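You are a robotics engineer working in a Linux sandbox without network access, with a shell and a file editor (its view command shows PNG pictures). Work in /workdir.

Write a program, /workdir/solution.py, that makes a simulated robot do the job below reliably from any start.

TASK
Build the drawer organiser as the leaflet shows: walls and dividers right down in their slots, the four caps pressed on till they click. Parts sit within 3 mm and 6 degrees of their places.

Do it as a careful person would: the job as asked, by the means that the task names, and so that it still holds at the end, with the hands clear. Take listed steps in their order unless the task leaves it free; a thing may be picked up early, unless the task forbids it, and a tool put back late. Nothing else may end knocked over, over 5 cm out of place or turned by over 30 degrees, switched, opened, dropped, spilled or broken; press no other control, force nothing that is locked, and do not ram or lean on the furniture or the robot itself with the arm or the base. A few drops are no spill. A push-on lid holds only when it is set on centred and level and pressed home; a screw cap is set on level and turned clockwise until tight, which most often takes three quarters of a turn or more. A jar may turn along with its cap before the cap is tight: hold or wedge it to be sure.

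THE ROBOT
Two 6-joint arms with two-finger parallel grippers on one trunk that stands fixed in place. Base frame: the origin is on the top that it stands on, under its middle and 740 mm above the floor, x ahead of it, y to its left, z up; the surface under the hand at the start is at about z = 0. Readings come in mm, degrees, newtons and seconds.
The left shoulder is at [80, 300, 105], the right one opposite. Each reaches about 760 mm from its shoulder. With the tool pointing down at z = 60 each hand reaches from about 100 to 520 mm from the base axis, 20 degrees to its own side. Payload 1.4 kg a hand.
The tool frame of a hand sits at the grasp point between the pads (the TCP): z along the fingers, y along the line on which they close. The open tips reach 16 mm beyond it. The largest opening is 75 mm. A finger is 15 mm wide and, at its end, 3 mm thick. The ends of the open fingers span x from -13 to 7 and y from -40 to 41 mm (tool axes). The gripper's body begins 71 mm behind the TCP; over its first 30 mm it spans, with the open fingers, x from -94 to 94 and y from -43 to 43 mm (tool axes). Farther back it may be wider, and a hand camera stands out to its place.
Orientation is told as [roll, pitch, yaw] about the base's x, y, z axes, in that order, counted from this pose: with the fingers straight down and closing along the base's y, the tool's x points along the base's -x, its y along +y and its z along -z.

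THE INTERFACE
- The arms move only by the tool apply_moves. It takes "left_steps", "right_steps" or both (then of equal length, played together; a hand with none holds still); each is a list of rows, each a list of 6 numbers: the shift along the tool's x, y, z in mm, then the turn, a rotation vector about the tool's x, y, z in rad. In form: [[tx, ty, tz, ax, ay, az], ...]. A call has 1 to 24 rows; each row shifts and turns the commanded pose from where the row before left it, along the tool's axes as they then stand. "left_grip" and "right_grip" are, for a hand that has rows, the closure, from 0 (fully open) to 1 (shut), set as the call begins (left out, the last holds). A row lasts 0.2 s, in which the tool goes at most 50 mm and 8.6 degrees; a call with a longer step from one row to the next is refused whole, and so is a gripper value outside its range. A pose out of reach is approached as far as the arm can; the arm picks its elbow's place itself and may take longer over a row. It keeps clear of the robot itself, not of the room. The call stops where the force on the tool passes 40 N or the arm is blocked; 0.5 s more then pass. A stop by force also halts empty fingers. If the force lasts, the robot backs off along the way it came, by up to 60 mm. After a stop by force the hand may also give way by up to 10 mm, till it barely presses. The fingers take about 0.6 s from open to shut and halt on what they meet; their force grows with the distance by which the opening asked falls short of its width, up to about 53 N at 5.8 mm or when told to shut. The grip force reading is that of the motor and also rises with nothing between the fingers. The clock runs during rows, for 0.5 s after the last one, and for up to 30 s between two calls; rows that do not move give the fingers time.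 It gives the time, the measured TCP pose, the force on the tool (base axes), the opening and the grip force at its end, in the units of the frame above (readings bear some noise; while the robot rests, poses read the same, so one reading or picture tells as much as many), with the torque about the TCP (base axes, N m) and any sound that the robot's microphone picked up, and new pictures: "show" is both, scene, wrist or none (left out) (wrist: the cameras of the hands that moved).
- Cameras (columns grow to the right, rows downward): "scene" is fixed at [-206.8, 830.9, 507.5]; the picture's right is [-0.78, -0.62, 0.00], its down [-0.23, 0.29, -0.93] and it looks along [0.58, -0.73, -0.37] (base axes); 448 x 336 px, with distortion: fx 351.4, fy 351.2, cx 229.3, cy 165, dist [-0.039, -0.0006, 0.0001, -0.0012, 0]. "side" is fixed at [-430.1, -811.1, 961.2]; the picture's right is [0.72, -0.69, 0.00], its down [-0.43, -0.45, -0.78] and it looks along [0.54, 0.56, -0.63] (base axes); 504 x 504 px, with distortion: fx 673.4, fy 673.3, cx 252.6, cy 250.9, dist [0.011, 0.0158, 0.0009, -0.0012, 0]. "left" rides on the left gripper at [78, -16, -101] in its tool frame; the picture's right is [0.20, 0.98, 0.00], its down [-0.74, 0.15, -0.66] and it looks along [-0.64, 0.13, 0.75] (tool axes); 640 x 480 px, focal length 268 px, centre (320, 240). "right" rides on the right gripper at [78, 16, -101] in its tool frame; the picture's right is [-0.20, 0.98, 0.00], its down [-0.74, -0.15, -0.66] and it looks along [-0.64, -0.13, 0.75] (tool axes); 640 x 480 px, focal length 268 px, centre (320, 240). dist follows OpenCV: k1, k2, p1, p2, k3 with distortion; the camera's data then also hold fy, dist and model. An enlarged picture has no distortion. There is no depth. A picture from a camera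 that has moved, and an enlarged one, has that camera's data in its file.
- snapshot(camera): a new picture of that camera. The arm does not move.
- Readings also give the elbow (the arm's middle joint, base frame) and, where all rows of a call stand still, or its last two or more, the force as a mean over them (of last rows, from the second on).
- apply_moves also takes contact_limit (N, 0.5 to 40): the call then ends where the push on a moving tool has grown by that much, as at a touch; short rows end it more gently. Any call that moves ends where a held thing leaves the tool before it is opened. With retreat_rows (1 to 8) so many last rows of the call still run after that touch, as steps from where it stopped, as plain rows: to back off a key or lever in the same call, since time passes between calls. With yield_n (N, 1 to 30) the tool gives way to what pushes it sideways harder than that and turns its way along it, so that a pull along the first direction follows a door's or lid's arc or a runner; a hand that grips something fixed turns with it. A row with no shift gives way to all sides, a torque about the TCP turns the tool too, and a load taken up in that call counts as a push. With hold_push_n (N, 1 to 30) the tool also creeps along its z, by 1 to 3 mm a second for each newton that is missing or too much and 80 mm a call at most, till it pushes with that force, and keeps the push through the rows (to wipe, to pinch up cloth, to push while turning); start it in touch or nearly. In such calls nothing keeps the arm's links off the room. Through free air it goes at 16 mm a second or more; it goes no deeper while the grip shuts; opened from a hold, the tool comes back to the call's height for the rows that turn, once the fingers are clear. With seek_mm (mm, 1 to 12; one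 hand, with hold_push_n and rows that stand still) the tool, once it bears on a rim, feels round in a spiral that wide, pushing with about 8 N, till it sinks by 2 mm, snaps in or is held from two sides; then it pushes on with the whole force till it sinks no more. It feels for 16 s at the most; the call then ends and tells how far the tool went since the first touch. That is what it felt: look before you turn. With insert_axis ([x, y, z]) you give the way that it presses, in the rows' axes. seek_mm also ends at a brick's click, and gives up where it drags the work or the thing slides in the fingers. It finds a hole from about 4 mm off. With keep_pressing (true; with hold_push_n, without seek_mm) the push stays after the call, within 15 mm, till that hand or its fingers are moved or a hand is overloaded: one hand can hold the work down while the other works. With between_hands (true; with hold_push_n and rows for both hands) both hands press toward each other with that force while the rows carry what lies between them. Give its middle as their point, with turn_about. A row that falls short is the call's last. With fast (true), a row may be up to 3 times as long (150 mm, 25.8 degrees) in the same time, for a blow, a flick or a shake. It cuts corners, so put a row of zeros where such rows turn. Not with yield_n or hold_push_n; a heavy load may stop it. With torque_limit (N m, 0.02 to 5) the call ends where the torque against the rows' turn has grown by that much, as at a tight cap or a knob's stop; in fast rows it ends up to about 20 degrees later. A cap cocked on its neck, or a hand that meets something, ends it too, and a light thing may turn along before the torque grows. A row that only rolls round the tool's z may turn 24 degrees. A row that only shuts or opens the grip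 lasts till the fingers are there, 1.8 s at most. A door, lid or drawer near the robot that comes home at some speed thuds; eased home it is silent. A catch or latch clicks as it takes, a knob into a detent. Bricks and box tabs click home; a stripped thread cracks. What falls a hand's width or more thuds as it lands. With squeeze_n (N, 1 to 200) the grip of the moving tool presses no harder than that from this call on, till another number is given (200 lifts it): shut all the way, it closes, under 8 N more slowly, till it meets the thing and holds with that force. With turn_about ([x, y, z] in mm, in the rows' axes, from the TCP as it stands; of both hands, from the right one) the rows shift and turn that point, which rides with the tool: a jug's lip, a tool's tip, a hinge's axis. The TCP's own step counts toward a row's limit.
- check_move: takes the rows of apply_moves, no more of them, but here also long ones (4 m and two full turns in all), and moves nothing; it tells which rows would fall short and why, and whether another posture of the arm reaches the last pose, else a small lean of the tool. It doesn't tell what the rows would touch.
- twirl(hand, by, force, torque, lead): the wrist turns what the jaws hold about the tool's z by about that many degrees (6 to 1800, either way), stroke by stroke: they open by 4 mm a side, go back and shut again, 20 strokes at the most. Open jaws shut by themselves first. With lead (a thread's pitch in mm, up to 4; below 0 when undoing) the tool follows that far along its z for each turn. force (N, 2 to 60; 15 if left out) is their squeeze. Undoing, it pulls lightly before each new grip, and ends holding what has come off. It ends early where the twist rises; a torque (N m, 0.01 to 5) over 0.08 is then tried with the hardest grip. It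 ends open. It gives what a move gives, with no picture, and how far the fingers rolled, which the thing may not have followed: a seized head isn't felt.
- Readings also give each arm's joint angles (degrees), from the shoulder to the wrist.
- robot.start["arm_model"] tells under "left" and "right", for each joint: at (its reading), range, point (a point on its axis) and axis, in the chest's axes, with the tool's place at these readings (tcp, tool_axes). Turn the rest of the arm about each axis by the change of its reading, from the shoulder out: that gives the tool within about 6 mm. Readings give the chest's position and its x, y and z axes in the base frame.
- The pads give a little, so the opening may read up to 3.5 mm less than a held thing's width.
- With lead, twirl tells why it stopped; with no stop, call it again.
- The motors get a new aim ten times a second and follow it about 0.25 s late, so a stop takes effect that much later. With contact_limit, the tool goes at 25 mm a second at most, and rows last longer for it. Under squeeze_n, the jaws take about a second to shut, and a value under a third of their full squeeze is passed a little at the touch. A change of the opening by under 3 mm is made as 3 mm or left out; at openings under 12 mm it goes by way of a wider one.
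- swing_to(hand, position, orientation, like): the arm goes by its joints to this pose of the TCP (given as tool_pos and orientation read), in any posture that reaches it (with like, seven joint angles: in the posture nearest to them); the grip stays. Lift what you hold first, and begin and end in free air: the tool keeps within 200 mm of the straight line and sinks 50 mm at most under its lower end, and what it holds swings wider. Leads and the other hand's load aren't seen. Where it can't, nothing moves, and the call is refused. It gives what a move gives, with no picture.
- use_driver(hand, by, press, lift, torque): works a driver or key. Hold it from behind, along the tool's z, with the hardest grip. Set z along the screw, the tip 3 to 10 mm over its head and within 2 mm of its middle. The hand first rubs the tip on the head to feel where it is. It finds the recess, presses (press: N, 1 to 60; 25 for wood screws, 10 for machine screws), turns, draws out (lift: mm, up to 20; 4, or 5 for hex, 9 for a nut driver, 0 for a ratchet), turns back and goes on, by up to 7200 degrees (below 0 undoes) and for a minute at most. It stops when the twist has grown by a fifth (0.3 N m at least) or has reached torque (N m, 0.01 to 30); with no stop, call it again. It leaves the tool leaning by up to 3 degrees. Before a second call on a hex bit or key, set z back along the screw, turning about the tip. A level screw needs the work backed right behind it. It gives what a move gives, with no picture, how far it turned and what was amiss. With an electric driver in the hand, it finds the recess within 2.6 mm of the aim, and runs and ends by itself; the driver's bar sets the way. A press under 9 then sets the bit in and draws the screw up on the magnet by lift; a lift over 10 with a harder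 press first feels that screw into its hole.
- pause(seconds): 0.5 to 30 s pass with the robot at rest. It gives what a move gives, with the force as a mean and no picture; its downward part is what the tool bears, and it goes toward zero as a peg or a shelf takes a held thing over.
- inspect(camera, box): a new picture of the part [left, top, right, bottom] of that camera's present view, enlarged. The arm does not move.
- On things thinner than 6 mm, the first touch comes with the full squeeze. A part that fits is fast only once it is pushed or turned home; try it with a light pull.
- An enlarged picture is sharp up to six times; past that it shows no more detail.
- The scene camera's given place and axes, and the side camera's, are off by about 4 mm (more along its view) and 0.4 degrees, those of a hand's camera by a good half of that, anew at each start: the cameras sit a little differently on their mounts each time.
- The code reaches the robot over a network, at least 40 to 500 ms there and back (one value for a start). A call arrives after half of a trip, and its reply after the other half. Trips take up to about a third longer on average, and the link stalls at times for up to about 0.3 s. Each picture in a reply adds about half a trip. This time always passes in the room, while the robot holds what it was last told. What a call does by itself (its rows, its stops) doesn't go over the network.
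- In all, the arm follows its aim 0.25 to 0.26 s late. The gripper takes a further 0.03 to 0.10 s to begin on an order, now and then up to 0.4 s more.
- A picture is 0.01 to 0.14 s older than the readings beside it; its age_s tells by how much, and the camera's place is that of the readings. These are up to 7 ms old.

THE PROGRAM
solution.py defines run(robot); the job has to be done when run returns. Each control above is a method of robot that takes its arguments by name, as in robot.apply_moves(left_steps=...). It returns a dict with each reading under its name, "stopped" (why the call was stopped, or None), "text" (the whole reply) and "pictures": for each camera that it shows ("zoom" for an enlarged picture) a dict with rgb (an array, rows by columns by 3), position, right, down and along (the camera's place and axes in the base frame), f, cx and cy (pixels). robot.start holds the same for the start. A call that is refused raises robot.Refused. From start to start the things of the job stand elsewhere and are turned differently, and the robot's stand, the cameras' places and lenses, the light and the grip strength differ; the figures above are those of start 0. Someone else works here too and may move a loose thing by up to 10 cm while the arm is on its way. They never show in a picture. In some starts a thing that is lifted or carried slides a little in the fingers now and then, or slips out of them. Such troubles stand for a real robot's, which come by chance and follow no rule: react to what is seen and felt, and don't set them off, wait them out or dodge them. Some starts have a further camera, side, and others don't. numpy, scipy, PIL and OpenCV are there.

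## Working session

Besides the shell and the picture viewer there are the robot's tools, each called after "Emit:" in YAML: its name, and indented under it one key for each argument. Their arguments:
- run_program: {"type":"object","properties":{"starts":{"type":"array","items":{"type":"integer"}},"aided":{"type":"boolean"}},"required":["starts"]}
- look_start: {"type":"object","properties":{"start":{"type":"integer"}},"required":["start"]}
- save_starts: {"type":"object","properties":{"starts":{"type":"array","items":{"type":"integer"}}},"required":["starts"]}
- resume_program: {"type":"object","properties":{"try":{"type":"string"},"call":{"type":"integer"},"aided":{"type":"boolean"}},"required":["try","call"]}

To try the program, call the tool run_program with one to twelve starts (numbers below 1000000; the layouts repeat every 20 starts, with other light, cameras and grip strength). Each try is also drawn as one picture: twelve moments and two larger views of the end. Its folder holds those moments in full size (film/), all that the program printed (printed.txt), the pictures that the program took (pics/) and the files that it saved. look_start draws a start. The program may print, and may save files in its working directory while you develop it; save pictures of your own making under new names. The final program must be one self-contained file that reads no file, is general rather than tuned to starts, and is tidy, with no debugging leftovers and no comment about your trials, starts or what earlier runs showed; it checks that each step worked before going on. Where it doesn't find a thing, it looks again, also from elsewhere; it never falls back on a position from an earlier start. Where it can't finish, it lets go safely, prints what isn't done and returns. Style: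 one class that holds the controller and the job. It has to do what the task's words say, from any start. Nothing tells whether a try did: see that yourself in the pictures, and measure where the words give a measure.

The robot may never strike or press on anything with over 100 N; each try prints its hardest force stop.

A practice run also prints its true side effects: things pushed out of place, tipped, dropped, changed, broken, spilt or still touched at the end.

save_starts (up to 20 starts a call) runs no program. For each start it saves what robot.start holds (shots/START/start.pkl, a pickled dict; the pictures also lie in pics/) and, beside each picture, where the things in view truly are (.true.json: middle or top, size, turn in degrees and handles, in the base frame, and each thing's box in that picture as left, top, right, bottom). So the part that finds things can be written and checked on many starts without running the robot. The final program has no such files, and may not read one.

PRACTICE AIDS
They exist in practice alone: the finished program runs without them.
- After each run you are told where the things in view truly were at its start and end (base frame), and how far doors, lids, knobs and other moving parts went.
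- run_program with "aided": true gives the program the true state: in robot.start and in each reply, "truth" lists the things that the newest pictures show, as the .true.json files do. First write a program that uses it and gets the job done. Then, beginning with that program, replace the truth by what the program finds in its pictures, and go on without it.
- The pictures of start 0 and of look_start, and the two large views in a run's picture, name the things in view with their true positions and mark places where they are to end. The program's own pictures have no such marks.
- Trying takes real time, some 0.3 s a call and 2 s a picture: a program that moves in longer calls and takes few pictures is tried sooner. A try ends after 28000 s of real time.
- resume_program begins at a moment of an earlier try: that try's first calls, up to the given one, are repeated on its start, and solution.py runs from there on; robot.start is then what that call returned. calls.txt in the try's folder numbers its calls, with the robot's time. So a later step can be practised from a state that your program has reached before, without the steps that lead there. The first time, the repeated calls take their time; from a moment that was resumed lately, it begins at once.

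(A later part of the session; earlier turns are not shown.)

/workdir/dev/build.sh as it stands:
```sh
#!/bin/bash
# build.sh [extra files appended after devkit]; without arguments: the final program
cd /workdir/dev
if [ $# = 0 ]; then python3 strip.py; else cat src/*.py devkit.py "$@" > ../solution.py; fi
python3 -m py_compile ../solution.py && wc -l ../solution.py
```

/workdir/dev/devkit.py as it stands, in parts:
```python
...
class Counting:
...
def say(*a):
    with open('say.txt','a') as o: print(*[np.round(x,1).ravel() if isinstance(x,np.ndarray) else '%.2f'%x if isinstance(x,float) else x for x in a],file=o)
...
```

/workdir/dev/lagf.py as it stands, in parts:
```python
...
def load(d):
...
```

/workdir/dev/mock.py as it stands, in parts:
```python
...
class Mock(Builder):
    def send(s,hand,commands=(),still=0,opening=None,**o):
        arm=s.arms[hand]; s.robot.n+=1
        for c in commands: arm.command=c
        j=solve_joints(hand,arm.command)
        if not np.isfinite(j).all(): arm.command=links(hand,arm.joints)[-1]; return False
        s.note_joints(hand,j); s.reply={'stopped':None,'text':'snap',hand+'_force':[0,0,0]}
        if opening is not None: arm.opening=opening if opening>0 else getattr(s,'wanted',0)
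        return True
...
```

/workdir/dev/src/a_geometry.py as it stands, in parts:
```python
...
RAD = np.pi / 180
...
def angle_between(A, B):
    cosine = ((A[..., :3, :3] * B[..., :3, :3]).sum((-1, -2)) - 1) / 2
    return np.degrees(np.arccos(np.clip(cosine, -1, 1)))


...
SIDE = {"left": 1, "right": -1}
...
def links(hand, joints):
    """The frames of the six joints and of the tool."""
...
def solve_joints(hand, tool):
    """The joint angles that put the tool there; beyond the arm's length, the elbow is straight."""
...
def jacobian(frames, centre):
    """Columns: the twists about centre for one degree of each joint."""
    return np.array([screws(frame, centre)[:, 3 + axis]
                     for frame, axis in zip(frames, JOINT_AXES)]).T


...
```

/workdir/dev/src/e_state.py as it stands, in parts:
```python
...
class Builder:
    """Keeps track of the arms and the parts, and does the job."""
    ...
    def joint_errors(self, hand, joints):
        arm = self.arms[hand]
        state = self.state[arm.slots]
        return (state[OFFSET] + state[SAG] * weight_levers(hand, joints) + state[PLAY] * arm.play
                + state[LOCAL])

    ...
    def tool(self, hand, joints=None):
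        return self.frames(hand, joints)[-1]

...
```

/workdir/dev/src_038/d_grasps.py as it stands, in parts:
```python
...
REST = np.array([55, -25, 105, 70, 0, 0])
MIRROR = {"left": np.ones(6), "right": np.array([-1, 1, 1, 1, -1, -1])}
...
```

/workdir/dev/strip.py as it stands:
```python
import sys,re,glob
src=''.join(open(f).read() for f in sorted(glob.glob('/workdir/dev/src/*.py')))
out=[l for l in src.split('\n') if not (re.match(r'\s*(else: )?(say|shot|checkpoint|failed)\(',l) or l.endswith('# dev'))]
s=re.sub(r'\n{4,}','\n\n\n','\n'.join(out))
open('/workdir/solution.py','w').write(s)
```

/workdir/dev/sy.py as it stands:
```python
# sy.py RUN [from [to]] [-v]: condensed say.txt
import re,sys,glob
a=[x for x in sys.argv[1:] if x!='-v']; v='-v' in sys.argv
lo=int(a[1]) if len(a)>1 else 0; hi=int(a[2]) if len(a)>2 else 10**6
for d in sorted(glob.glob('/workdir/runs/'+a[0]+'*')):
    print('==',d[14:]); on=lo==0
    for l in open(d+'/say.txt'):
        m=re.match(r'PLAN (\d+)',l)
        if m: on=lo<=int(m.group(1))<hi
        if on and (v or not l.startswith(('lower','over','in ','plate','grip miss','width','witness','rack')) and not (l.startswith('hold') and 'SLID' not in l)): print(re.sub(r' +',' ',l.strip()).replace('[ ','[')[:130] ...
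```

```bash
cd /workdir/runs; awk '$1>=706 && $1<=713' 041_start224/lag.txt; grep -E "^(70[6-9]|71[0-2]) " 041_start224/log.txt | cut -c1-330; cd ../dev; python3 sy.py 041_start224 680 740 -v | head -50;  awk '$1>=674 && $1<=681' ../runs/041_start227/lag.txt; python3 sy.py 041_start227 660 700 -v | head -40
```

```text
706 right 33.57 50.66 39.49 73.39 -15.54 -7.37 -0.08 5.19 3.47 1.27 3.8 -1.19
707 right 33.78 51.14 39.59 73.47 -15.32 -7.29 -0.17 7.67 4.81 2.17 5.86 -1.82
708 right 33.54 49.92 38.74 74.05 -16.4 -7.22 0.08 0.02 0.63 -0.45 -0.06 -0.1
709 right 33.45 56.83 21.46 78.71 -16.06 -7.13 -0.03 0.34 0.54 7.3 -0.2 -0.2
710 right 55.68 46.58 50.29 53.58 -9.28 -21.25 0.19 0.29 0.45 0.18 -0.12 -0.25
712 right 56.3 47.29 54.81 50.11 -9.63 -21.72 0.21 -0.02 0.65 -0.68 -0.24 -0.33
713 right 56.19 47.47 57.8 47.06 -9.63 -21.64 0.17 -0.37 1.18 -1.21 -0.21 -0.32
706 apply_moves right rows 4 pos [493.5, -59.2, 93.3] F [1.4, 0.5, 17.4] M [-0.13, 0.08, 0.0] w 0.0 J [33.6, 50.7, 0.0, 39.3, 73.5, 105.5, 7.3] right joints allow a turn about the tool's z of: [110.0, -130.0]
707 apply_moves right rows 4 pos [491.7, -57.6, 88.7] F [3.0, 1.4, 23.5] M [-0.18, 0.15, 0.05] w 0.0 J [33.8, 51.3, 0.0, 39.2, 73.7, 105.3, 7.3] right joints allow a turn about the tool's z of: [110.0, -130.0] / heard: snap
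708 apply_moves right rows 4 pos [494.6, -61.9, 103.3] F [2.2, 2.8, 0.5] M [0.01, 0.03, -0.01] w 0.0 J [33.5, 49.9, 0.0, 38.7, 74.0, 106.4, 7.2] right joints allow a turn about the tool's z of: [110.0, -130.0]
709 apply_moves right rows 4 pos [516.8, -47.1, 124.3] F [-5.2, -3.0, -3.1] M [0.29, -0.45, -0.06] w 0.0 J [33.5, 56.7, 0.0, 21.7, 78.5, 106.1, 7.1] right joints allow a turn about the tool's z of: [110.0, -130.0]
710 apply_moves right rows 16 pos [376.6, 144.1, 87.1] F [0.8, 0.5, 1.5] M [-0.02, -0.03, -0.02] w 35.2 J [55.7, 46.7, 0.0, 50.1, 53.7, 99.3, 21.3] right joints allow a turn about the tool's z of: [90.0, -140.0]
711 inspect  2.29 times; it has an f, cx and cy of its own
712 apply_moves right rows 3 pos [370.6, 144.6, 59.4] F [1.3, 0.3, 2.5] M [-0.07, 0.03, -0.02] w 35.2 J [56.3, 47.4, 0.0, 54.7, 50.2, 99.6, 21.7] right joints allow a turn about the tool's z of: [90.0, -140.0]
== 041_start224
PLAN 682 cap held [423. -2. 7.] -> [-123. -88.] right put 1.69 t31 cpu88 mb414
witness [1.4] [-87.1 264. 50.7]
calibrate left 0.75 1317
plate left 1 [0.5 0.3 -0.2]
calibrate right 0.88 602
plate right 0 [0.2 0.2 0.1]
calibrate left 0.76 397
hold 2 0.84 0.84 91 mv 0.14 [0.7 -0.1 -0.6 0.1 -0.7 -0. ]
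over [-0.3 0.3 12.3]
in 694 [-0.4 0.8 1.6]
lower 694 [-0.4 0.8 1.6] 0
tip right 14.56 1.03
calibrate right 0.86 384
plate right 1 [1.2 1.2 0.1]
push right 18 [-1. 2. -5.2] [1.4 0.5 17.4]
[707] heard: snap
push right 27 [-2.4 2.8 -9.4] [3. 1.4 23.5]
PLAN 709 cap loose [377. 132. 17.] -> [-123. 88.] right put 4.23 t32 cpu89 mb414
sight cap right q 0.93 51 [-1.7 0.2 -0.4 -0.6 0.2 -0.1]
grip miss [-0.3 -0.3 -0.3]
width 22.80
PLAN 718 cap held [375. 132. 17.] -> [-123. 88.] right put 1.74 t32 cpu89 mb414
witness [-0.1] [46.9 246.9 57.1]
calibrate left 0.80 1227
plate left 1 [-0.3 -0.9 0. ]
calibrate right 0.85 347
plate right 0 [-0.8 -0.5 -0.1]
calibrate left 0.71 248
hold 2 0.78 0.76 84 mv 0.67 [-0.4 0.1 -1.5 -0.3 0.1 -0.2]
over [-0.6 -0.1 11.6]
in 730 [-0.8 1.1 1.5]
lower 730 [-0.8 1.1 1.5] 0
tip right 12.86 1.39
calibrate right 0.87 790
plate right 1 [-0.4 -0.9 -0. ]
[743] heard: snap
push right 18 [0.6 -2. -4.6] [1.3 -0.4 16.5]
674 right 27.94 49.5 40.93 74.94 -16.82 -80.64 -0.03 5.68 3.76 3.87 0.84 0.72
675 right 27.95 49.57 41.82 74.78 -16.71 -80.74 -0.16 8.59 5.0 6.44 0.93 1.24
676 right 27.72 48.66 41.35 74.04 -17.03 -80.72 -0.01 0.01 -0.48 -0.06 0.2 0.12
677 right 27.52 53.41 24.75 79.17 -16.8 -80.69 -0.07 1.04 0.01 5.92 0.13 0.12
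678 right -54.84 -25.02 105.07 70.35 -0.23 -0.4 -0.16 0.02 -0.07 -0.35 0.23 0.4
679 left 9.11 30.14 77.27 54.27 4.76 15.82 -0.07 0.15 -0.17 -0.42 0.09 0.01
681 left 8.31 30.08 82.54 47.73 5.59 16.07 -0.15 -0.43 0.62 -0.72 0.4 0.07
== 041_start227
PLAN 677 cap loose [493. 366. 17.] -> [123. -88.] left put 3.35 t30 cpu74 mb407
sight cap left q 0.96 48 [1.3 -0.8 0.9 1. -1.2 -0. ]
grip miss [-0.3 -0.1 -0.4]
width 22.70
PLAN 685 cap held [495. 365. 18.] -> [123. -88.] left put 2.03 t30 cpu74 mb407
witness [0.4] [-21.5 -231.2 70.1]
calibrate right 0.81 754
plate right 1 [-0.1 -0.3 0.1]
calibrate left 0.91 360
plate left 0 [-0.1 0.3 0. ]
calibrate right 0.79 189
hold 2 0.61 0.78 82 mv 1.15 SLID [-0. -0.9 1.8 -0. -0.9 -0.5]
over [-0.2 0.2 11.9]
in 694 [0.3 0.5 8.1]
over [1.1 -0.5 10.1]
in 696 [1.1 0.3 1.2]
lower 696 [1.1 0.3 1.2] 0
tip left 14.78 1.37
calibrate left 0.91 278
plate left 1 [-0.2 -0. -0.2]
push left 18 [-1.4 0.1 -3.3] [2.6 -1.7 17.6]
[708] heard: snap
push left 27 [-3.3 -0.7 -8.3] [0.5 0.6 24.5]
```

```bash
cd /workdir/runs; cat 03[78]_*/lag.txt 041_*/lag.txt >/dev/null; for f in 037_*/lag.txt 038_*/lag.txt 041_*/lag.txt; do awk -v f=${f:0:12} '($5<48 && $6+$12>79.5) || $6+$12>84 {print f, $1, substr($2,1,1), "J2",$4,"J3",$5,"J4",$6,"lag",$10,$11,$12,"sum",$4+$5+$6}' $f 2>/dev/null; done | sort -k7 -n | awk 'NR<=75'; grep -E "^(440|449|472|495) " 041_start220/log.txt | cut -c1-250
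```

```text
041_start224 709 r J2 56.83 J3 21.46 J4 78.71 lag 0.34 0.54 7.3 sum 157
037_start170 1130 l J2 67.0 J3 22.48 J4 81.93 lag 0.1 -0.48 0.7 sum 171.41
037_start170 1117 l J2 64.08 J3 23.3 J4 86.9 lag 0.22 -0.22 0.29 sum 174.28
041_start225 687 r J2 55.48 J3 23.5 J4 80.57 lag 0.55 -0.19 0.46 sum 159.55
037_start170 1145 l J2 63.73 J3 24.19 J4 81.52 lag 0.57 -1.72 0.47 sum 169.44
037_start170 820 r J2 54.5 J3 24.19 J4 85.48 lag 0.24 -0.07 0.28 sum 164.17
038_start197 858 l J2 55.64 J3 24.41 J4 79.19 lag 1.45 -2.41 1.4 sum 159.24
037_start179 839 r J2 55.24 J3 24.48 J4 79.79 lag 0.91 -0.99 0.85 sum 159.51
041_start227 677 r J2 53.41 J3 24.75 J4 79.17 lag 1.04 0.01 5.92 sum 157.33
038_start185 715 l J2 53.73 J3 26.48 J4 86.04 lag -0.88 1.41 -0.77 sum 166.25
038_start197 598 r J2 52.73 J3 27.08 J4 79.92 lag 0.99 -2.01 0.95 sum 159.73
037_start160 382 l J2 53.98 J3 27.13 J4 80.66 lag -1.41 2.78 3.11 sum 161.77
038_start185 673 r J2 53.32 J3 27.57 J4 82.65 lag -0.62 1.88 -0.82 sum 163.54
041_start220 472 l J2 53.78 J3 29.15 J4 80.58 lag 0.35 -0.66 3.78 sum 163.51
041_start220 564 l J2 53.12 J3 29.43 J4 81.02 lag -1.05 2.44 1.5 sum 163.57
041_start220 587 l J2 53.13 J3 29.6 J4 81.29 lag -1.92 4.27 0.07 sum 164.02
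041_start220 449 l J2 53.28 J3 29.67 J4 80.8 lag 0.44 -0.6 3.26 sum 163.75
038_start187 744 r J2 51.94 J3 29.86 J4 81.31 lag -0.21 0.18 0.74 sum 163.11
038_start187 801 l J2 52.01 J3 29.92 J4 82.84 lag 1.6 -3.34 2.14 sum 164.77
041_start220 541 l J2 53.31 J3 30.28 J4 80.97 lag -0.46 0.6 2.37 sum 164.56
037_start160 430 l J2 52.7 J3 30.58 J4 81.6 lag -0.38 -0.06 1.94 sum 164.88
038_start197 819 r J2 52.59 J3 30.71 J4 82.46 lag 0.47 -0.5 0.76 sum 165.76
041_start220 518 l J2 52.53 J3 31.03 J4 81.41 lag 0.77 -0.97 2.3 sum 164.97
041_start220 495 l J2 52.52 J3 31.35 J4 81.2 lag 1.79 -3.44 3.72 sum 165.07
038_start187 794 l J2 51.78 J3 31.92 J4 80.85 lag -0.15 0.54 0.08 sum 164.55
041_start220 440 l J2 51.57 J3 32.29 J4 81.71 lag 0.35 -1.0 1.28 sum 165.57
037_start170 809 r J2 51.47 J3 32.39 J4 80.37 lag 0.36 -0.52 0.41 sum 164.23
041_start228 697 r J2 51.95 J3 32.51 J4 78.9 lag 0.79 -1.46 1.0 sum 163.36
041_start225 725 l J2 50.57 J3 32.69 J4 80.53 lag -0.22 0.46 -0.29 sum 163.79
038_start185 704 l J2 50.88 J3 33.13 J4 81.68 lag -0.35 1.1 -0.71 sum 165.69
041_start220 635 l J2 51.21 J3 33.82 J4 82.02 lag -0.7 1.69 -1.78 sum 167.05
038_start195 724 l J2 50.03 J3 34.07 J4 83.93 lag -0.57 1.65 -0.57 sum 168.03
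041_start220 610 l J2 50.68 J3 34.23 J4 82.22 lag -0.24 1.26 -1.95 sum 167.13
037_start161 550 r J2 50.52 J3 34.31 J4 79.62 lag 0.23 -0.46 0.31 sum 164.45
038_start187 216 l J2 55.01 J3 34.42 J4 87.24 lag 0.09 -0.72 0.76 sum 176.67
037_start170 1081 l J2 55.76 J3 35.19 J4 84.48 lag 1.2 -1.84 1.17 sum 175.43
037_start170 1094 l J2 55.83 J3 35.38 J4 86.51 lag 0.47 -0.82 0.45 sum 177.72
038_start180 828 l J2 48.21 J3 35.4 J4 75.93 lag 1.15 -2.4 7.57 sum 159.54
041_start226 749 r J2 49.25 J3 35.41 J4 82.76 lag 0.59 -1.25 0.77 sum 167.42
041_start221 602 r J2 49.47 J3 35.57 J4 79.19 lag 0.54 -0.79 0.34 sum 164.23
038_start181 886 r J2 49.29 J3 35.77 J4 80.71 lag 1.88 -3.55 2.23 sum 165.77
041_start220 739 l J2 55.69 J3 36.29 J4 75.38 lag 0.49 -0.35 9.19 sum 167.36
038_start181 879 r J2 49.79 J3 36.52 J4 79.55 lag 0.14 0.04 0.19 sum 165.86
041_start220 738 l J2 55.53 J3 36.69 J4 75.54 lag 0.65 -0.76 9.03 sum 167.76
041_start220 764 l J2 54.49 J3 37.6 J4 76.31 lag -0.56 1.78 7.03 sum 168.4
041_start220 470 l J2 49.12 J3 37.63 J4 82.3 lag 0.81 -1.03 2.7 sum 169.05
041_start220 785 l J2 55.96 J3 37.66 J4 75.5 lag 0.83 -2.49 9.33 sum 169.12
038_start180 212 l J2 48.37 J3 37.69 J4 82.89 lag 0.4 -0.65 2.09 sum 168.95
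038_start180 213 l J2 48.57 J3 37.96 J4 82.73 lag 0.21 -0.92 2.25 sum 169.26
038_start183 349 l J2 52.49 J3 38.34 J4 82.78 lag -0.43 1.54 -0.58 sum 173.61
041_start220 763 l J2 54.21 J3 38.46 J4 76.02 lag -0.28 0.92 7.31 sum 168.69
041_start220 721 l J2 54.24 J3 38.8 J4 76.39 lag 0.46 -0.67 4.41 sum 169.43
041_start223 300 l J2 53.05 J3 38.8 J4 82.71 lag -0.28 0.9 -0.43 sum 174.56
038_start197 386 l J2 45.45 J3 38.81 J4 80.08 lag -0.4 0.61 -0.29 sum 164.34
037_start170 1077 l J2 56.84 J3 38.91 J4 81.37 lag 0.1 0.33 0.03 sum 177.12
041_start220 773 l J2 53.89 J3 38.92 J4 76.91 lag 0.39 0.02 3.65 sum 169.72
041_start224 156 r J2 48.11 J3 39.17 J4 79.71 lag 0.04 0.36 -0.05 sum 166.99
038_start183 348 l J2 51.71 J3 39.54 J4 82.02 lag 0.35 0.34 0.18 sum 173.27
041_start226 743 r J2 47.7 J3 39.85 J4 79.28 lag 0.48 -0.68 0.7 sum 166.83
038_start185 783 l J2 53.01 J3 40.11 J4 87.07 lag 0.76 -1.28 0.93 sum 180.19
041_start229 256 l J2 51.83 J3 40.43 J4 80.74 lag -0.09 -0.18 0.22 sum 173
041_start220 746 l J2 53.3 J3 40.56 J4 76.66 lag 0.8 -1.43 3.59 sum 170.52
037_start170 167 l J2 52.67 J3 40.65 J4 79.27 lag 0.07 0.09 0.25 sum 172.59
041_start227 154 l J2 51.24 J3 40.7 J4 85.96 lag 0.84 -1.47 1.02 sum 177.9
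041_start220 656 l J2 48.02 J3 40.76 J4 81.14 lag 0.12 -1.15 -1.09 sum 169.92
041_start223 299 l J2 51.91 J3 40.91 J4 81.44 lag 0.86 -1.2 0.84 sum 174.26
041_start229 255 l J2 51.16 J3 41.08 J4 80.28 lag 0.59 -0.82 0.68 sum 172.52
041_start225 247 l J2 47.79 J3 41.58 J4 80.68 lag -0.03 0.31 0.03 sum 170.05
038_start195 714 l J2 47.1 J3 41.64 J4 79.31 lag 0.92 -1.28 0.71 sum 168.05
038_start185 210 l J2 47.97 J3 41.77 J4 80.85 lag -0.05 -0.12 0.26 sum 170.59
041_start228 748 r J2 45.53 J3 41.81 J4 82.58 lag 0.58 -1.14 0.73 sum 169.92
038_start185 211 l J2 48.26 J3 41.82 J4 80.96 lag -0.33 -0.16 0.15 sum 171.04
041_start227 675 r J2 49.57 J3 41.82 J4 74.78 lag 8.59 5.0 6.44 sum 166.17
041_start220 515 l J2 48.54 J3 41.85 J4 82.93 lag -0.52 1.59 -1.87 sum 173.32
038_start183 501 l J2 37.64 J3 41.97 J4 84.67 lag 0.11 0.39 -0.18 sum 164.28
440 apply_moves left rows 1 pos [316.7, -172.8, 147.6] F [-0.3, 2.5, -1.3] M [-0.03, -0.01, 0.01] w 5.5 J [71.6, 51.5, 0.0, 32.4, 81.7, 109.1, -105.6] left joints allow a turn about the tool's z of: [10.0, -10.0]
449 apply_moves left rows 4 pos [320.6, -182.9, 142.0] F [-0.7, 1.1, -2.9] M [-0.21, -0.11, 0.02] w 5.5 J [70.6, 53.1, 0.0, 29.9, 80.7, 105.6, -106.8] left joints allow a turn about the tool's z of: [10.0, 0.0]
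472 apply_moves left rows 7 pos [324.4, -183.4, 140.2] F [-0.9, 2.4, -1.7] M [-0.4, -0.17, 0.04] w 5.5 J [70.1, 53.8, 0.0, 29.2, 80.6, 105.3, -106.9] left joints allow a turn about the tool's z of: [10.0, 0.0]
495 apply_moves left rows 9 pos [319.9, -177.1, 138.7] F [-1.6, 4.7, -3.0] M [-0.37, -0.14, 0.01] w 5.5 J [70.3, 52.6, 0.0, 31.3, 81.2, 105.1, -107.0] left joints allow a turn about the tool's z of: [10.0, 0.0]
```

```bash
cd /workdir/dev; cat > ex6.py <<'E'
def run(robot):
    b=Builder(Counting(robot))
    for hand in SIDE:
        def go(j,**k):
            a=solve_joints(hand,b.arms[hand].command); j=np.array(j,float)*MIRROR[hand]
            n=int(np.abs(j-a).max()/4)+1
            return b.send(hand,links(hand,a+np.outer(np.arange(1,n+1)/n,j-a))[-1],**k)
        go((0,5,70,70,0,0))
        for j2,j3,j5 in ((0,80,0),(-10,60,0),(30,50,0),(48,42,0),(53,30,0),(53,30,16),(57,22,16),(57,22,-16)):
            out=[]
            for j4 in (72,80,84,87.5):
                ok=go((-30,j2,j3,j4,j5,0)); fr=links(hand,b.arms[hand].joints)
                w=np.r_[np.array(b.reply[hand+'_force'])/1000,b.reply[hand+'_moment']]
                tq=jacobian(fr,fr[-1][:3,3]).T@w/RAD
                lag=np.array((-30,j2,j3,j4,j5,0))-b.arms[hand].joints*MIRROR[hand]
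                out.append('%s%.1f (%.1f %.1f t%.2f)'%('' if ok else '!',b.arms[hand].joints[3],lag[1],lag[2],tq[3]))
            say(hand[0],j2,j3,j5,*out)
        go((-30,5,70,70,0,0)); go(REST)
E
./build.sh ex6.py
```

```text
2499 ../solution.py
```

Emit:
run_program:
  starts: [0,4,15]
  aided: true

```text
start 0: the program ran to its end; ended at 111 s after 70 calls; force stops 2, the hardest at 40 N; side effects: none; picture: runs/042_start0/film.png
truly, at the start (base frame, mm): organiser bottom middle [310.0, -68.0, 6.0], turned -1.0 degrees; corner post middle [377.0, 328.0, 41.0], turned -166.0 degrees; corner post middle [435.0, 96.0, 32.0], turned 102.0 degrees; corner post middle [405.0, 224.0, 41.0], turned -90.0 degrees; corner post middle [375.0, 130.0, 41.0], turned -27.0 degrees; long organiser wall middle [248.0, 255.0, 37.0], turned -90.0 degrees; short organiser wall middle [353.0, -248.0, 37.0], turned -11.0 degrees; long organiser wall middle [294.0, 255.0, 37.0], turned -90.0 degrees; short organiser wall middle [344.0, -295.0, 37.0], turned -11.0 degrees; long divider middle [340.0, 255.0, 37.0], turned -90.0 degrees; cross divider middle [335.0, -342.0, 37.0], turned -11.0 degrees; cross divider middle [326.0, -389.0, 37.0], turned -11.0 degrees; cross divider middle [317.0, -436.0, 37.0], turned -11.0 degrees; post cap middle [438.0, 359.0, 18.0], turned 39.0 degrees; post cap middle [470.0, 286.0, 19.0], turned -90.0 degrees; post cap middle [470.0, 224.0, 19.0], turned -90.0 degrees
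truly, at the end (base frame, mm): organiser bottom middle [310.0, -68.0, 6.0], turned -1.0 degrees; corner post middle [377.0, 328.0, 41.0], turned -166.0 degrees; corner post middle [435.0, 96.0, 32.0], turned 102.0 degrees; corner post middle [405.0, 224.0, 41.0], turned -90.0 degrees; corner post middle [375.0, 130.0, 41.0], turned -27.0 degrees; long organiser wall middle [248.0, 255.0, 37.0], turned -90.0 degrees; short organiser wall middle [353.0, -248.0, 37.0], turned -11.0 degrees; long organiser wall middle [294.0, 255.0, 37.0], turned -90.0 degrees; short organiser wall middle [344.0, -295.0, 37.0], turned -11.0 degrees; long divider middle [340.0, 255.0, 37.0], turned -90.0 degrees; cross divider middle [335.0, -342.0, 37.0], turned -11.0 degrees; cross divider middle [326.0, -389.0, 37.0], turned -11.0 degrees; cross divider middle [317.0, -436.0, 37.0], turned -11.0 degrees; post cap middle [438.0, 359.0, 18.0], turned 39.0 degrees; post cap middle [470.0, 286.0, 19.0], turned -90.0 degrees; post cap middle [470.0, 224.0, 19.0], turned -90.0 degrees

start 4: the program ran to its end; ended at 100 s after 70 calls; force stops 0; side effects: none; picture: runs/042_start4/film.png
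truly, at the start (base frame, mm): organiser bottom middle [371.0, -158.0, 6.0], turned -1.0 degrees; corner post middle [355.0, 248.0, 41.0], turned -90.0 degrees; corner post middle [355.0, 186.0, 41.0], turned -90.0 degrees; corner post middle [393.0, 7.0, 18.0], turned 29.0 degrees; corner post middle [319.0, 56.0, 37.0], turned 90.0 degrees; long organiser wall middle [198.0, 155.0, 37.0], turned -90.0 degrees; short organiser wall middle [239.0, -365.0, 37.0], turned 5.0 degrees; long organiser wall middle [244.0, 155.0, 37.0], turned -90.0 degrees; short organiser wall middle [243.0, -412.0, 37.0], turned 5.0 degrees; long divider middle [288.0, 155.0, 37.0], turned -90.0 degrees; cross divider middle [247.0, -460.0, 37.0], turned 5.0 degrees; cross divider middle [250.0, -508.0, 37.0], turned 5.0 degrees; cross divider middle [254.0, -556.0, 37.0], turned 5.0 degrees; post cap middle [451.0, 240.0, 18.0], turned 85.0 degrees; post cap middle [420.0, 186.0, 19.0], turned -90.0 degrees; post cap middle [383.0, 136.0, 18.0], turned 122.0 degrees
truly, at the end (base frame, mm): organiser bottom middle [371.0, -158.0, 6.0], turned -1.0 degrees; corner post middle [355.0, 248.0, 41.0], turned -90.0 degrees; corner post middle [355.0, 186.0, 41.0], turned -90.0 degrees; corner post middle [393.0, 7.0, 18.0], turned 29.0 degrees; corner post middle [319.0, 56.0, 37.0], turned 90.0 degrees; long organiser wall middle [198.0, 155.0, 37.0], turned -90.0 degrees; short organiser wall middle [239.0, -365.0, 37.0], turned 5.0 degrees; long organiser wall middle [244.0, 155.0, 37.0], turned -90.0 degrees; short organiser wall middle [243.0, -412.0, 37.0], turned 5.0 degrees; long divider middle [288.0, 155.0, 37.0], turned -90.0 degrees; cross divider middle [247.0, -460.0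, 37.0], turned 5.0 degrees; cross divider middle [250.0, -508.0, 37.0], turned 5.0 degrees; cross divider middle [254.0, -556.0, 37.0], turned 5.0 degrees; post cap middle [451.0, 240.0, 18.0], turned 85.0 degrees; post cap middle [420.0, 186.0, 19.0], turned -90.0 degrees; post cap middle [383.0, 136.0, 18.0], turned 122.0 degrees

start 15: the program ran to its end; ended at 119 s after 70 calls; force stops 0; side effects: none; picture: runs/042_start15/film.png
truly, at the start (base frame, mm): organiser bottom middle [326.0, -23.0, 6.0], turned 174.0 degrees; corner post middle [405.0, 348.0, 41.0], turned -90.0 degrees; corner post middle [405.0, 286.0, 41.0], turned -90.0 degrees; corner post middle [381.0, 208.0, 41.0], turned 127.0 degrees; corner post middle [442.0, 137.0, 41.0], turned -105.0 degrees; long organiser wall middle [248.0, 255.0, 37.0], turned -90.0 degrees; short organiser wall middle [356.0, -255.0, 37.0], turned 1.0 degrees; long organiser wall middle [294.0, 255.0, 37.0], turned -90.0 degrees; short organiser wall middle [357.0, -303.0, 37.0], turned 1.0 degrees; long divider middle [340.0, 255.0, 37.0], turned -90.0 degrees; cross divider middle [359.0, -351.0, 37.0], turned 1.0 degrees; cross divider middle [360.0, -399.0, 37.0], turned 1.0 degrees; cross divider middle [361.0, -447.0, 37.0], turned 1.0 degrees; post cap middle [470.0, 348.0, 19.0], turned -90.0 degrees; post cap middle [470.0, 286.0, 19.0], turned -90.0 degrees; post cap middle [493.0, 193.0, 17.0], turned -90.0 degrees
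truly, at the end (base frame, mm): organiser bottom middle [326.0, -23.0, 6.0], turned 174.0 degrees; corner post middle [405.0, 348.0, 41.0], turned -90.0 degrees; corner post middle [405.0, 286.0, 41.0], turned -90.0 degrees; corner post middle [381.0, 208.0, 41.0], turned 127.0 degrees; corner post middle [442.0, 137.0, 41.0], turned -105.0 degrees; long organiser wall middle [248.0, 255.0, 37.0], turned -90.0 degrees; short organiser wall middle [356.0, -255.0, 37.0], turned 1.0 degrees; long organiser wall middle [294.0, 255.0, 37.0], turned -90.0 degrees; short organiser wall middle [357.0, -303.0, 37.0], turned 1.0 degrees; long divider middle [340.0, 255.0, 37.0], turned -90.0 degrees; cross divider middle [359.0, -351.0, 37.0], turned 1.0 degrees; cross divider middle [360.0, -399.0, 37.0], turned 1.0 degrees; cross divider middle [361.0, -447.0, 37.0], turned 1.0 degrees; post cap middle [470.0, 348.0, 19.0], turned -90.0 degrees; post cap middle [470.0, 286.0, 19.0], turned -90.0 degrees; post cap middle [493.0, 193.0, 17.0], turned -90.0 degrees
```

```bash
cd /workdir/runs; for s in 0 4 15; do echo == $s; cat 042_start$s/say.txt; done
```

```text
== 0
l 0 80 0 71.9 (-0.3 0.2 t-0.57) 80.1 (-0.2 0.1 t-0.59) 83.6 (-0.1 -0.1 t-0.29) 85.7 (-0.2 0.0 t0.00)
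l -10 60 0 72.2 (-0.4 0.3 t-0.40) 80.0 (-0.4 0.5 t-0.94) 83.9 (-0.1 -0.0 t1.12) 86.7 (-0.1 -0.0 t-0.53)
l 30 50 0 71.2 (0.5 -0.9 t1.89) 79.5 (0.0 -0.6 t-1.42) 81.8 (0.5 -1.4 t0.41) 82.0 (0.3 -0.3 t1.35)
l 48 42 0 71.8 (0.1 -0.7 t1.19) 77.9 (-0.1 0.3 t-0.94) 78.3 (-0.2 0.3 t0.86) 78.6 (0.2 -1.0 t1.46)
l 53 30 0 71.3 (-0.1 0.9 t1.96) 73.3 (0.4 -0.2 t1.70) 73.4 (-0.2 0.5 t1.49) 74.0 (0.0 -1.2 t-2.03)
l 53 30 16 71.4 (0.9 -0.9 t1.45) 74.0 (0.3 -0.4 t0.06) 74.0 (-0.4 0.4 t-1.90) 73.9 (-0.6 0.5 t1.24)
[26] STOP stopped in row 4 (left hand): the force on the tool passed its limit at 40 N (the readings are from after the stop); the commanded pose is now the measured one
[27] STOP stopped in row 3 (left hand): the force on the tool passed its limit at 40 N (the readings are from after the stop); the commanded pose is now the measured one
l 57 22 16 !69.6 (-0.2 -8.8 t0.58) !70.7 (-1.2 -6.7 t0.22) 74.0 (5.6 -7.9 t-2.09) 73.4 (5.7 -7.1 t-0.92)
l 57 22 -16 68.1 (5.3 -7.2 t-1.32) 72.8 (5.2 -7.1 t-1.98) 73.1 (5.5 -7.4 t-1.00) 73.2 (6.3 -8.3 t0.74)
r 0 80 0 71.8 (-0.5 0.4 t-0.53) 79.7 (-0.3 0.2 t-0.08) 84.0 (-0.3 0.4 t-0.46) 86.5 (-0.2 0.3 t-0.68)
r -10 60 0 72.3 (-0.4 0.3 t-1.28) 80.0 (-0.2 0.3 t1.02) 84.0 (-0.2 0.6 t-0.88) 87.2 (-0.2 0.4 t0.71)
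r 30 50 0 72.4 (-0.0 0.2 t1.99) 79.7 (-0.3 0.3 t-0.33) 83.5 (-0.0 -0.4 t1.67) 84.6 (-0.2 0.8 t0.10)
r 48 42 0 72.4 (0.4 0.1 t1.23) 79.7 (-0.2 0.2 t1.17) 82.3 (-0.3 0.9 t1.06) 82.6 (-0.1 0.1 t-0.43)
r 53 30 0 73.2 (-1.3 2.2 t-1.66) 78.5 (-1.6 2.7 t-1.92) 79.9 (0.2 -0.8 t-1.85) 80.7 (0.4 -1.8 t-2.02)
r 53 30 16 72.1 (-0.1 -0.2 t-1.32) 79.0 (0.7 -2.1 t-1.88) 80.7 (-0.0 0.0 t-1.80) 79.9 (0.1 0.2 t-1.24)
r 57 22 16 72.3 (-0.3 0.3 t1.09) 75.8 (-1.2 -0.5 t-0.07) 76.1 (-0.5 -0.7 t2.99) 77.6 (0.6 -2.1 t-1.98)
r 57 22 -16 74.2 (-1.9 -1.4 t4.31) 75.0 (-1.4 -1.7 t3.10) 77.1 (1.0 -1.8 t-1.45) 76.9 (0.1 -1.1 t-1.79)
== 4
l 0 80 0 71.4 (-0.1 -0.2 t-0.03) 79.4 (-0.0 -0.3 t0.31) 83.5 (-0.0 -0.2 t-0.37) 87.1 (0.0 -0.3 t0.54)
l -10 60 0 71.6 (0.6 -1.0 t-1.33) 79.3 (0.2 -0.5 t-0.35) 83.1 (0.4 -0.9 t-0.87) 87.1 (0.1 -0.4 t-0.31)
l 30 50 0 72.2 (0.1 -0.1 t2.11) 79.5 (-0.0 -0.3 t-1.11) 83.4 (-0.1 -0.2 t1.41) 86.9 (-0.1 -0.2 t-1.38)
l 48 42 0 71.8 (0.6 -0.7 t0.82) 79.8 (0.0 -0.3 t2.07) 84.1 (-0.1 0.2 t1.84) 86.7 (0.3 -0.7 t-1.50)
l 53 30 0 71.4 (1.9 -3.2 t2.19) 78.2 (1.5 -3.2 t-1.78) 82.3 (1.5 -2.6 t-0.89) 86.1 (1.4 -2.4 t1.20)
l 53 30 16 71.9 (0.5 -1.5 t2.01) 79.3 (0.4 -0.9 t-0.28) 84.1 (0.5 0.1 t-1.38) 86.4 (0.8 -2.0 t-1.54)
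l 57 22 16 76.7 (-3.3 7.4 t-0.18) 81.3 (-1.3 2.8 t0.75) 85.2 (-1.0 2.3 t0.83) 86.5 (-1.0 1.8 t0.73)
l 57 22 -16 70.4 (1.3 -3.5 t-0.07) 77.4 (2.0 -4.8 t-1.85) 82.2 (1.7 -3.5 t1.63) 85.7 (1.5 -3.5 t-1.47)
r 0 80 0 71.8 (-0.1 0.0 t0.00) 79.1 (0.4 -0.7 t-0.27) 83.8 (0.1 -0.1 t-0.77) 86.9 (0.0 -0.1 t-0.09)
r -10 60 0 72.2 (0.2 -0.8 t0.58) 78.9 (0.6 -1.2 t-0.70) 83.4 (0.4 -0.9 t-0.14) 86.5 (0.5 -1.1 t0.54)
r 30 50 0 71.3 (0.8 -1.1 t1.87) 79.5 (0.2 -0.5 t1.74) 83.9 (0.1 0.2 t1.70) 85.6 (-0.1 0.1 t1.02)
r 48 42 0 72.5 (-0.3 1.0 t-1.80) 79.7 (-0.3 0.1 t-2.00) 83.5 (-0.1 -0.1 t-2.00) 84.0 (-0.2 0.3 t-1.57)
r 53 30 0 70.8 (0.8 -2.1 t-2.20) 78.8 (0.8 -1.9 t-1.71) 80.9 (0.1 -0.3 t0.53) 81.8 (0.5 -1.2 t-1.95)
r 53 30 16 72.1 (-0.1 -0.5 t1.23) 78.6 (1.0 -2.6 t-1.74) 82.0 (1.4 -3.1 t1.73) 82.3 (1.1 -2.4 t-1.92)
r 57 22 16 70.1 (2.2 -3.8 t1.54) 78.1 (1.8 -3.6 t-1.52) 78.9 (1.5 -2.1 t1.24) 78.5 (0.3 -1.1 t-1.09)
r 57 22 -16 70.5 (1.4 -3.0 t-1.64) 78.4 (0.7 -2.0 t-1.54) 78.3 (0.7 -0.9 t1.28) 78.5 (0.1 -1.3 t-1.57)
== 15
l 0 80 0 71.6 (-0.2 -0.1 t-0.31) 80.0 (-0.1 0.2 t0.47) 84.0 (-0.1 0.0 t0.20) 87.2 (0.1 -0.2 t0.06)
l -10 60 0 72.2 (-0.6 0.4 t1.11) 80.0 (-0.3 0.2 t0.23) 83.5 (0.0 -0.2 t-1.14) 87.2 (0.2 -0.3 t-1.09)
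l 30 50 0 72.4 (0.2 0.4 t-0.81) 80.2 (-0.1 0.4 t-1.18) 83.7 (-0.2 0.1 t-1.20) 87.4 (-0.1 -0.3 t1.43)
l 48 42 0 72.5 (0.4 -0.2 t2.06) 79.2 (0.5 -1.2 t-2.03) 83.3 (0.5 -1.0 t0.27) 87.4 (0.2 -0.4 t0.91)
l 53 30 0 73.9 (-1.1 1.8 t1.70) 80.5 (-0.4 1.1 t-1.22) 84.2 (-0.5 0.2 t1.63) 87.4 (0.1 -0.1 t1.70)
l 53 30 16 73.1 (-1.0 1.7 t1.21) 78.8 (0.6 -1.5 t-1.17) 83.9 (-0.3 -0.2 t1.73) 86.2 (0.9 -2.4 t-1.76)
l 57 22 16 69.3 (2.8 -4.9 t-0.99) 79.0 (1.0 -1.2 t-1.25) 80.6 (2.4 -5.3 t-0.01) 86.7 (1.0 -1.3 t-1.19)
l 57 22 -16 74.0 (-1.9 3.7 t-0.57) 80.8 (-0.7 1.5 t-0.90) 80.7 (2.8 -4.7 t1.59) 86.0 (1.3 -2.1 t-0.99)
r 0 80 0 71.7 (-0.3 0.0 t0.71) 79.5 (-0.2 0.0 t-0.64) 83.6 (-0.2 0.0 t0.38) 87.0 (-0.1 -0.2 t-0.63)
r -10 60 0 72.1 (0.0 -0.5 t0.48) 79.6 (-0.1 0.1 t0.70) 83.7 (-0.1 -0.1 t0.44) 87.0 (-0.0 -0.2 t0.04)
r 30 50 0 71.9 (0.8 -0.6 t-0.28) 79.9 (-0.1 -0.0 t1.58) 83.5 (0.2 -0.5 t-1.26) 86.9 (0.1 -0.7 t1.27)
r 48 42 0 72.5 (-0.0 0.3 t-1.95) 80.1 (-0.2 0.6 t-1.68) 84.1 (-0.4 0.4 t0.54) 87.5 (-0.4 0.6 t-0.85)
r 53 30 0 73.9 (-1.4 3.3 t-1.50) 80.3 (-0.7 1.1 t-0.73) 84.9 (-0.8 1.5 t-1.44) 86.4 (0.5 -1.4 t-1.45)
r 53 30 16 74.1 (-1.4 3.0 t-0.27) 79.0 (0.5 -1.2 t-1.28) 83.5 (0.2 -0.7 t-1.39) 87.4 (-0.3 0.3 t1.36)
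r 57 22 16 71.9 (0.5 -0.8 t-1.10) 80.4 (-0.3 0.4 t0.70) 85.4 (-0.7 2.3 t0.76) 88.2 (-1.1 1.2 t0.49)
r 57 22 -16 69.8 (2.7 -4.4 t-0.97) 79.5 (0.4 -1.2 t0.67) 82.0 (1.6 -3.4 t-1.21) 86.2 (1.0 -2.8 t0.96)
```

```bash
cd /workdir/dev; export OMP_NUM_THREADS=1 OPENBLAS_NUM_THREADS=1; cat > /tmp/q.py <<'E'
exec(open('dbg.py').read())
class U(pickle.Unpickler):
    def find_class(s,m,n):
        try: return super().find_class(m,n)
        except Exception: return globals()[n]
for d in ('041_start220','041_start224','038_start195'):
  st,_=U(open('/workdir/runs/'+d+'/ck_end.pkl','rb')).load()
  b=Builder.__new__(Builder); b.__dict__.update(st)
  for hand in SIDE:
    print(d,hand); print(b.state[b.arms[hand].slots].reshape(6,6))
    for j in ((0,80,80),(30,50,80),(53,30,74)):
        J=np.array([-30,*j,0,0])*MIRROR[hand]; R=links(hand,J)[-1]; T=b.tool(hand,J)
        print(j,(T[:3,3]-R[:3,3]).round(1),angle_between(T,R).round(1),b.joint_errors(hand,J))
E
python3 /tmp/q.py; grep -n "^2[3-9] " ../runs/042_start0/log.txt | cut -c1-420
```

```text
041_start220 left
[[ 0.5  -0.18  0.19  5.49 -1.29 -4.8 ]
 [ 0.    1.56  0.24  3.01  2.25  0.01]
 [-0.08 -0.02  0.01  0.06 -0.01 -0.04]
 [-0.    0.    0.    0.   -0.    0.  ]
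 [ 0.48 -0.28 -0.09 -0.13 -0.01 -0.01]
 [ 3.97  0.26 -4.96  0.5  -0.54  0.  ]]
(0, 80, 80) [-17.8  11.9  -8.9] 7.5 [ 0.42  0.24  0.25  5.63 -1.27 -4.81]
(30, 50, 80) [-16.8  13.  -10.3] 7.6 [ 0.42  0.45  0.25  5.63 -1.27 -4.81]
(53, 30, 74) [-16.2  14.6 -13.2] 7.8 [ 0.42  0.59  0.25  5.65 -1.27 -4.81]
041_start220 right
[[-0.73  0.25 -0.16  4.15  2.16  0.45]
 [ 0.    0.73  0.17  2.22  3.16  0.  ]
 [-0.06 -0.01 -0.02  0.   -0.02  0.01]
 [ 0.   -0.   -0.   -0.    0.   -0.  ]
 [ 1.85 -0.89  2.5   0.16  0.06 -0.09]
 [-3.97 -0.26 -5.16 -0.69 -0.63 -0.  ]]
(0, 80, 80) [-22.2  -3.4  -8. ] 4.5 [-0.67  0.46 -0.13  4.24  2.18  0.44]
(30, 50, 80) [-21.2  -5.3  -9.2] 4.6 [-0.67  0.55 -0.13  4.24  2.18  0.44]
(53, 30, 74) [-20.3  -7.6 -11.2] 4.7 [-0.67  0.62 -0.13  4.26  2.18  0.44]
041_start224 left
[[-1.05  0.05  0.4   0.21  1.71 -0.31]
 [ 0.    1.01  0.08  2.03  5.7   0.01]
 [-0.11  0.    0.   -0.01 -0.03  0.01]
 [ 0.   -0.   -0.   -0.   -0.   -0.  ]
 [-1.25  2.41 -0.41  0.03 -0.13 -0.03]
 [-1.49 -2.1  -0.18 -0.01 -0.76 -0.  ]]
(0, 80, 80) [-6.2 -1.9 -0.5] 2.3 [-1.16  0.33  0.42  0.28  1.69 -0.33]
(30, 50, 80) [-7.1 -4.3 -0.7] 2.3 [-1.16  0.46  0.42  0.28  1.69 -0.33]
(53, 30, 74) [-7.7 -5.6 -1.4] 2.3 [-1.16  0.55  0.43  0.3   1.69 -0.33]
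041_start224 right
[[-0.57 -0.03 -0.2   3.41 -1.15 -0.7 ]
 [ 0.    1.22  0.01  2.97  4.69  0.  ]
 [-0.11 -0.02 -0.   -0.02 -0.04 -0.02]
 [-0.   -0.   -0.01  0.01 -0.    0.  ]
 [ 0.62 -0.94 -2.45 -0.16  0.05  0.  ]
 [ 1.49  2.1  -4.93  0.12 -0.57 -0.  ]]
(0, 80, 80) [-10.2  -9.5  -4.8] 3.6 [-0.47  0.32 -0.2   3.52 -1.11 -0.67]
(30, 50, 80) [ -9.2 -10.4  -5.4] 3.7 [-0.47  0.48 -0.2   3.52 -1.11 -0.67]
(53, 30, 74) [ -8.6 -11.2  -6.9] 3.8 [-0.47  0.6  -0.2   3.54 -1.11 -0.67]
038_start195 left
[[-0.46  0.2   0.25 -4.45  0.17 -0.61]
 [ 0.    0.91  0.14  1.17  5.43  0.  ]
 [-0.08 -0.01 -0.01  0.01 -0.02 -0.01]
 [-0.    0.   -0.   -0.    0.   -0.  ]
 [ 1.04 -1.49  0.3  -0.2  -0.19 -0.23]
 [-0.83 -0.03  1.45  0.13 -0.77 -0.  ]]
(0, 80, 80) [ 11.2 -11.6   4.7] 4.4 [-0.53  0.46  0.3  -4.39  0.15 -0.6 ]
(30, 50, 80) [ 11.  -12.5   4.1] 4.3 [-0.53  0.58  0.3  -4.39  0.15 -0.6 ]
(53, 30, 74) [ 10.7 -12.5   4.2] 4.2 [-0.53  0.66  0.3  -4.38  0.15 -0.6 ]
038_start195 right
[[-0.65 -0.3   0.97 -3.56  0.48 -0.83]
 [ 0.    1.28  0.18  0.41  4.14  0.01]
 [-0.11  0.02 -0.01 -0.02 -0.05  0.02]
 [ 0.    0.    0.01  0.02  0.    0.  ]
 [-0.02 -0.1  -2.27  0.09  0.17  0.15]
 [ 0.83  0.03  1.44 -0.11 -0.84 -0.  ]]
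(0, 80, 80) [8.4 6.  2.7] 3.3 [-0.54  0.03  1.02 -3.5   0.52 -0.8 ]
(30, 50, 80) [9.8 4.9 3. ] 3.2 [-0.54  0.19  1.02 -3.5   0.52 -0.8 ]
(53, 30, 74) [10.9  3.7  3.2] 3.0 [-0.54  0.31  1.02 -3.5   0.52 -0.8 ]
23:23 apply_moves left rows 2 pos [530.0, 80.6, 121.0] F [-1.0, 0.9, -2.5] M [-0.23, -0.3, -0.03] w 75.0 J [30.0, 52.8, 0.0, 30.2, 74.1, 105.9, 0.0] left joints allow a turn about the tool's z of: [120.0, -120.0]
24:24 apply_moves left rows 1 pos [532.3, 80.6, 119.2] F [5.1, -2.7, -0.1] M [-0.29, -0.48, 0.06] w 75.0 J [29.9, 53.4, 0.0, 29.5, 74.0, 105.9, 0.0] left joints allow a turn about the tool's z of: [120.0, -120.0]
25:25 apply_moves left rows 1 pos [532.5, 79.0, 118.5] F [-6.6, 4.6, -6.1] M [-0.46, -0.82, -0.01] w 75.0 J [30.1, 53.5, 0.0, 29.6, 73.8, 105.8, 0.0] left joints allow a turn about the tool's z of: [120.0, -120.0]
26:26 apply_moves left rows 4 pos [544.0, 71.6, 83.8] F [-2.2, 1.0, -0.1] M [0.04, -0.01, 0.04] w 75.0 J [30.1, 57.3, 0.0, 30.5, 69.8, 105.9, 0.2] left joints allow a turn about the tool's z of: [120.0, -120.0] / stops so far: 1, the hardest at 40 N / stopped in row 4 (left hand): the force on the tool passed its limit at 40 N (the readings are from after the stop); the commanded pose is now the measured one
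27:27 apply_moves left rows 3 pos [546.0, 73.2, 84.8] F [0.2, 0.7, -3.1] M [0.01, 0.03, 0.02] w 75.0 J [29.9, 58.2, 0.0, 28.5, 70.8, 106.0, 0.1] left joints allow a turn about the tool's z of: [120.0, -120.0] / stops so far: 2, the hardest at 40 N / stopped in row 3 (left hand): the force on the tool passed its limit at 40 N (the readings are from after the stop); the commanded pose is now the measured one
28:28 apply_moves left rows 4 pos [531.4, 82.2, 134.9] F [6.2, -4.4, 1.0] M [-0.14, -0.25, 0.0] w 75.0 J [29.8, 51.6, 0.0, 29.5, 74.2, 105.9, 0.1] left joints allow a turn about the tool's z of: [120.0, -120.0] / stops so far: 2, the hardest at 40 N
29:29 apply_moves left rows 1 pos [534.6, 79.6, 140.6] F [1.9, -0.2, -1.6] M [-0.27, -0.56, -0.03] w 75.0 J [29.9, 51.3, 0.0, 29.2, 73.4, 105.9, 0.1] left joints allow a turn about the tool's z of: [120.0, -120.0] / stops so far: 2, the hardest at 40 N
```

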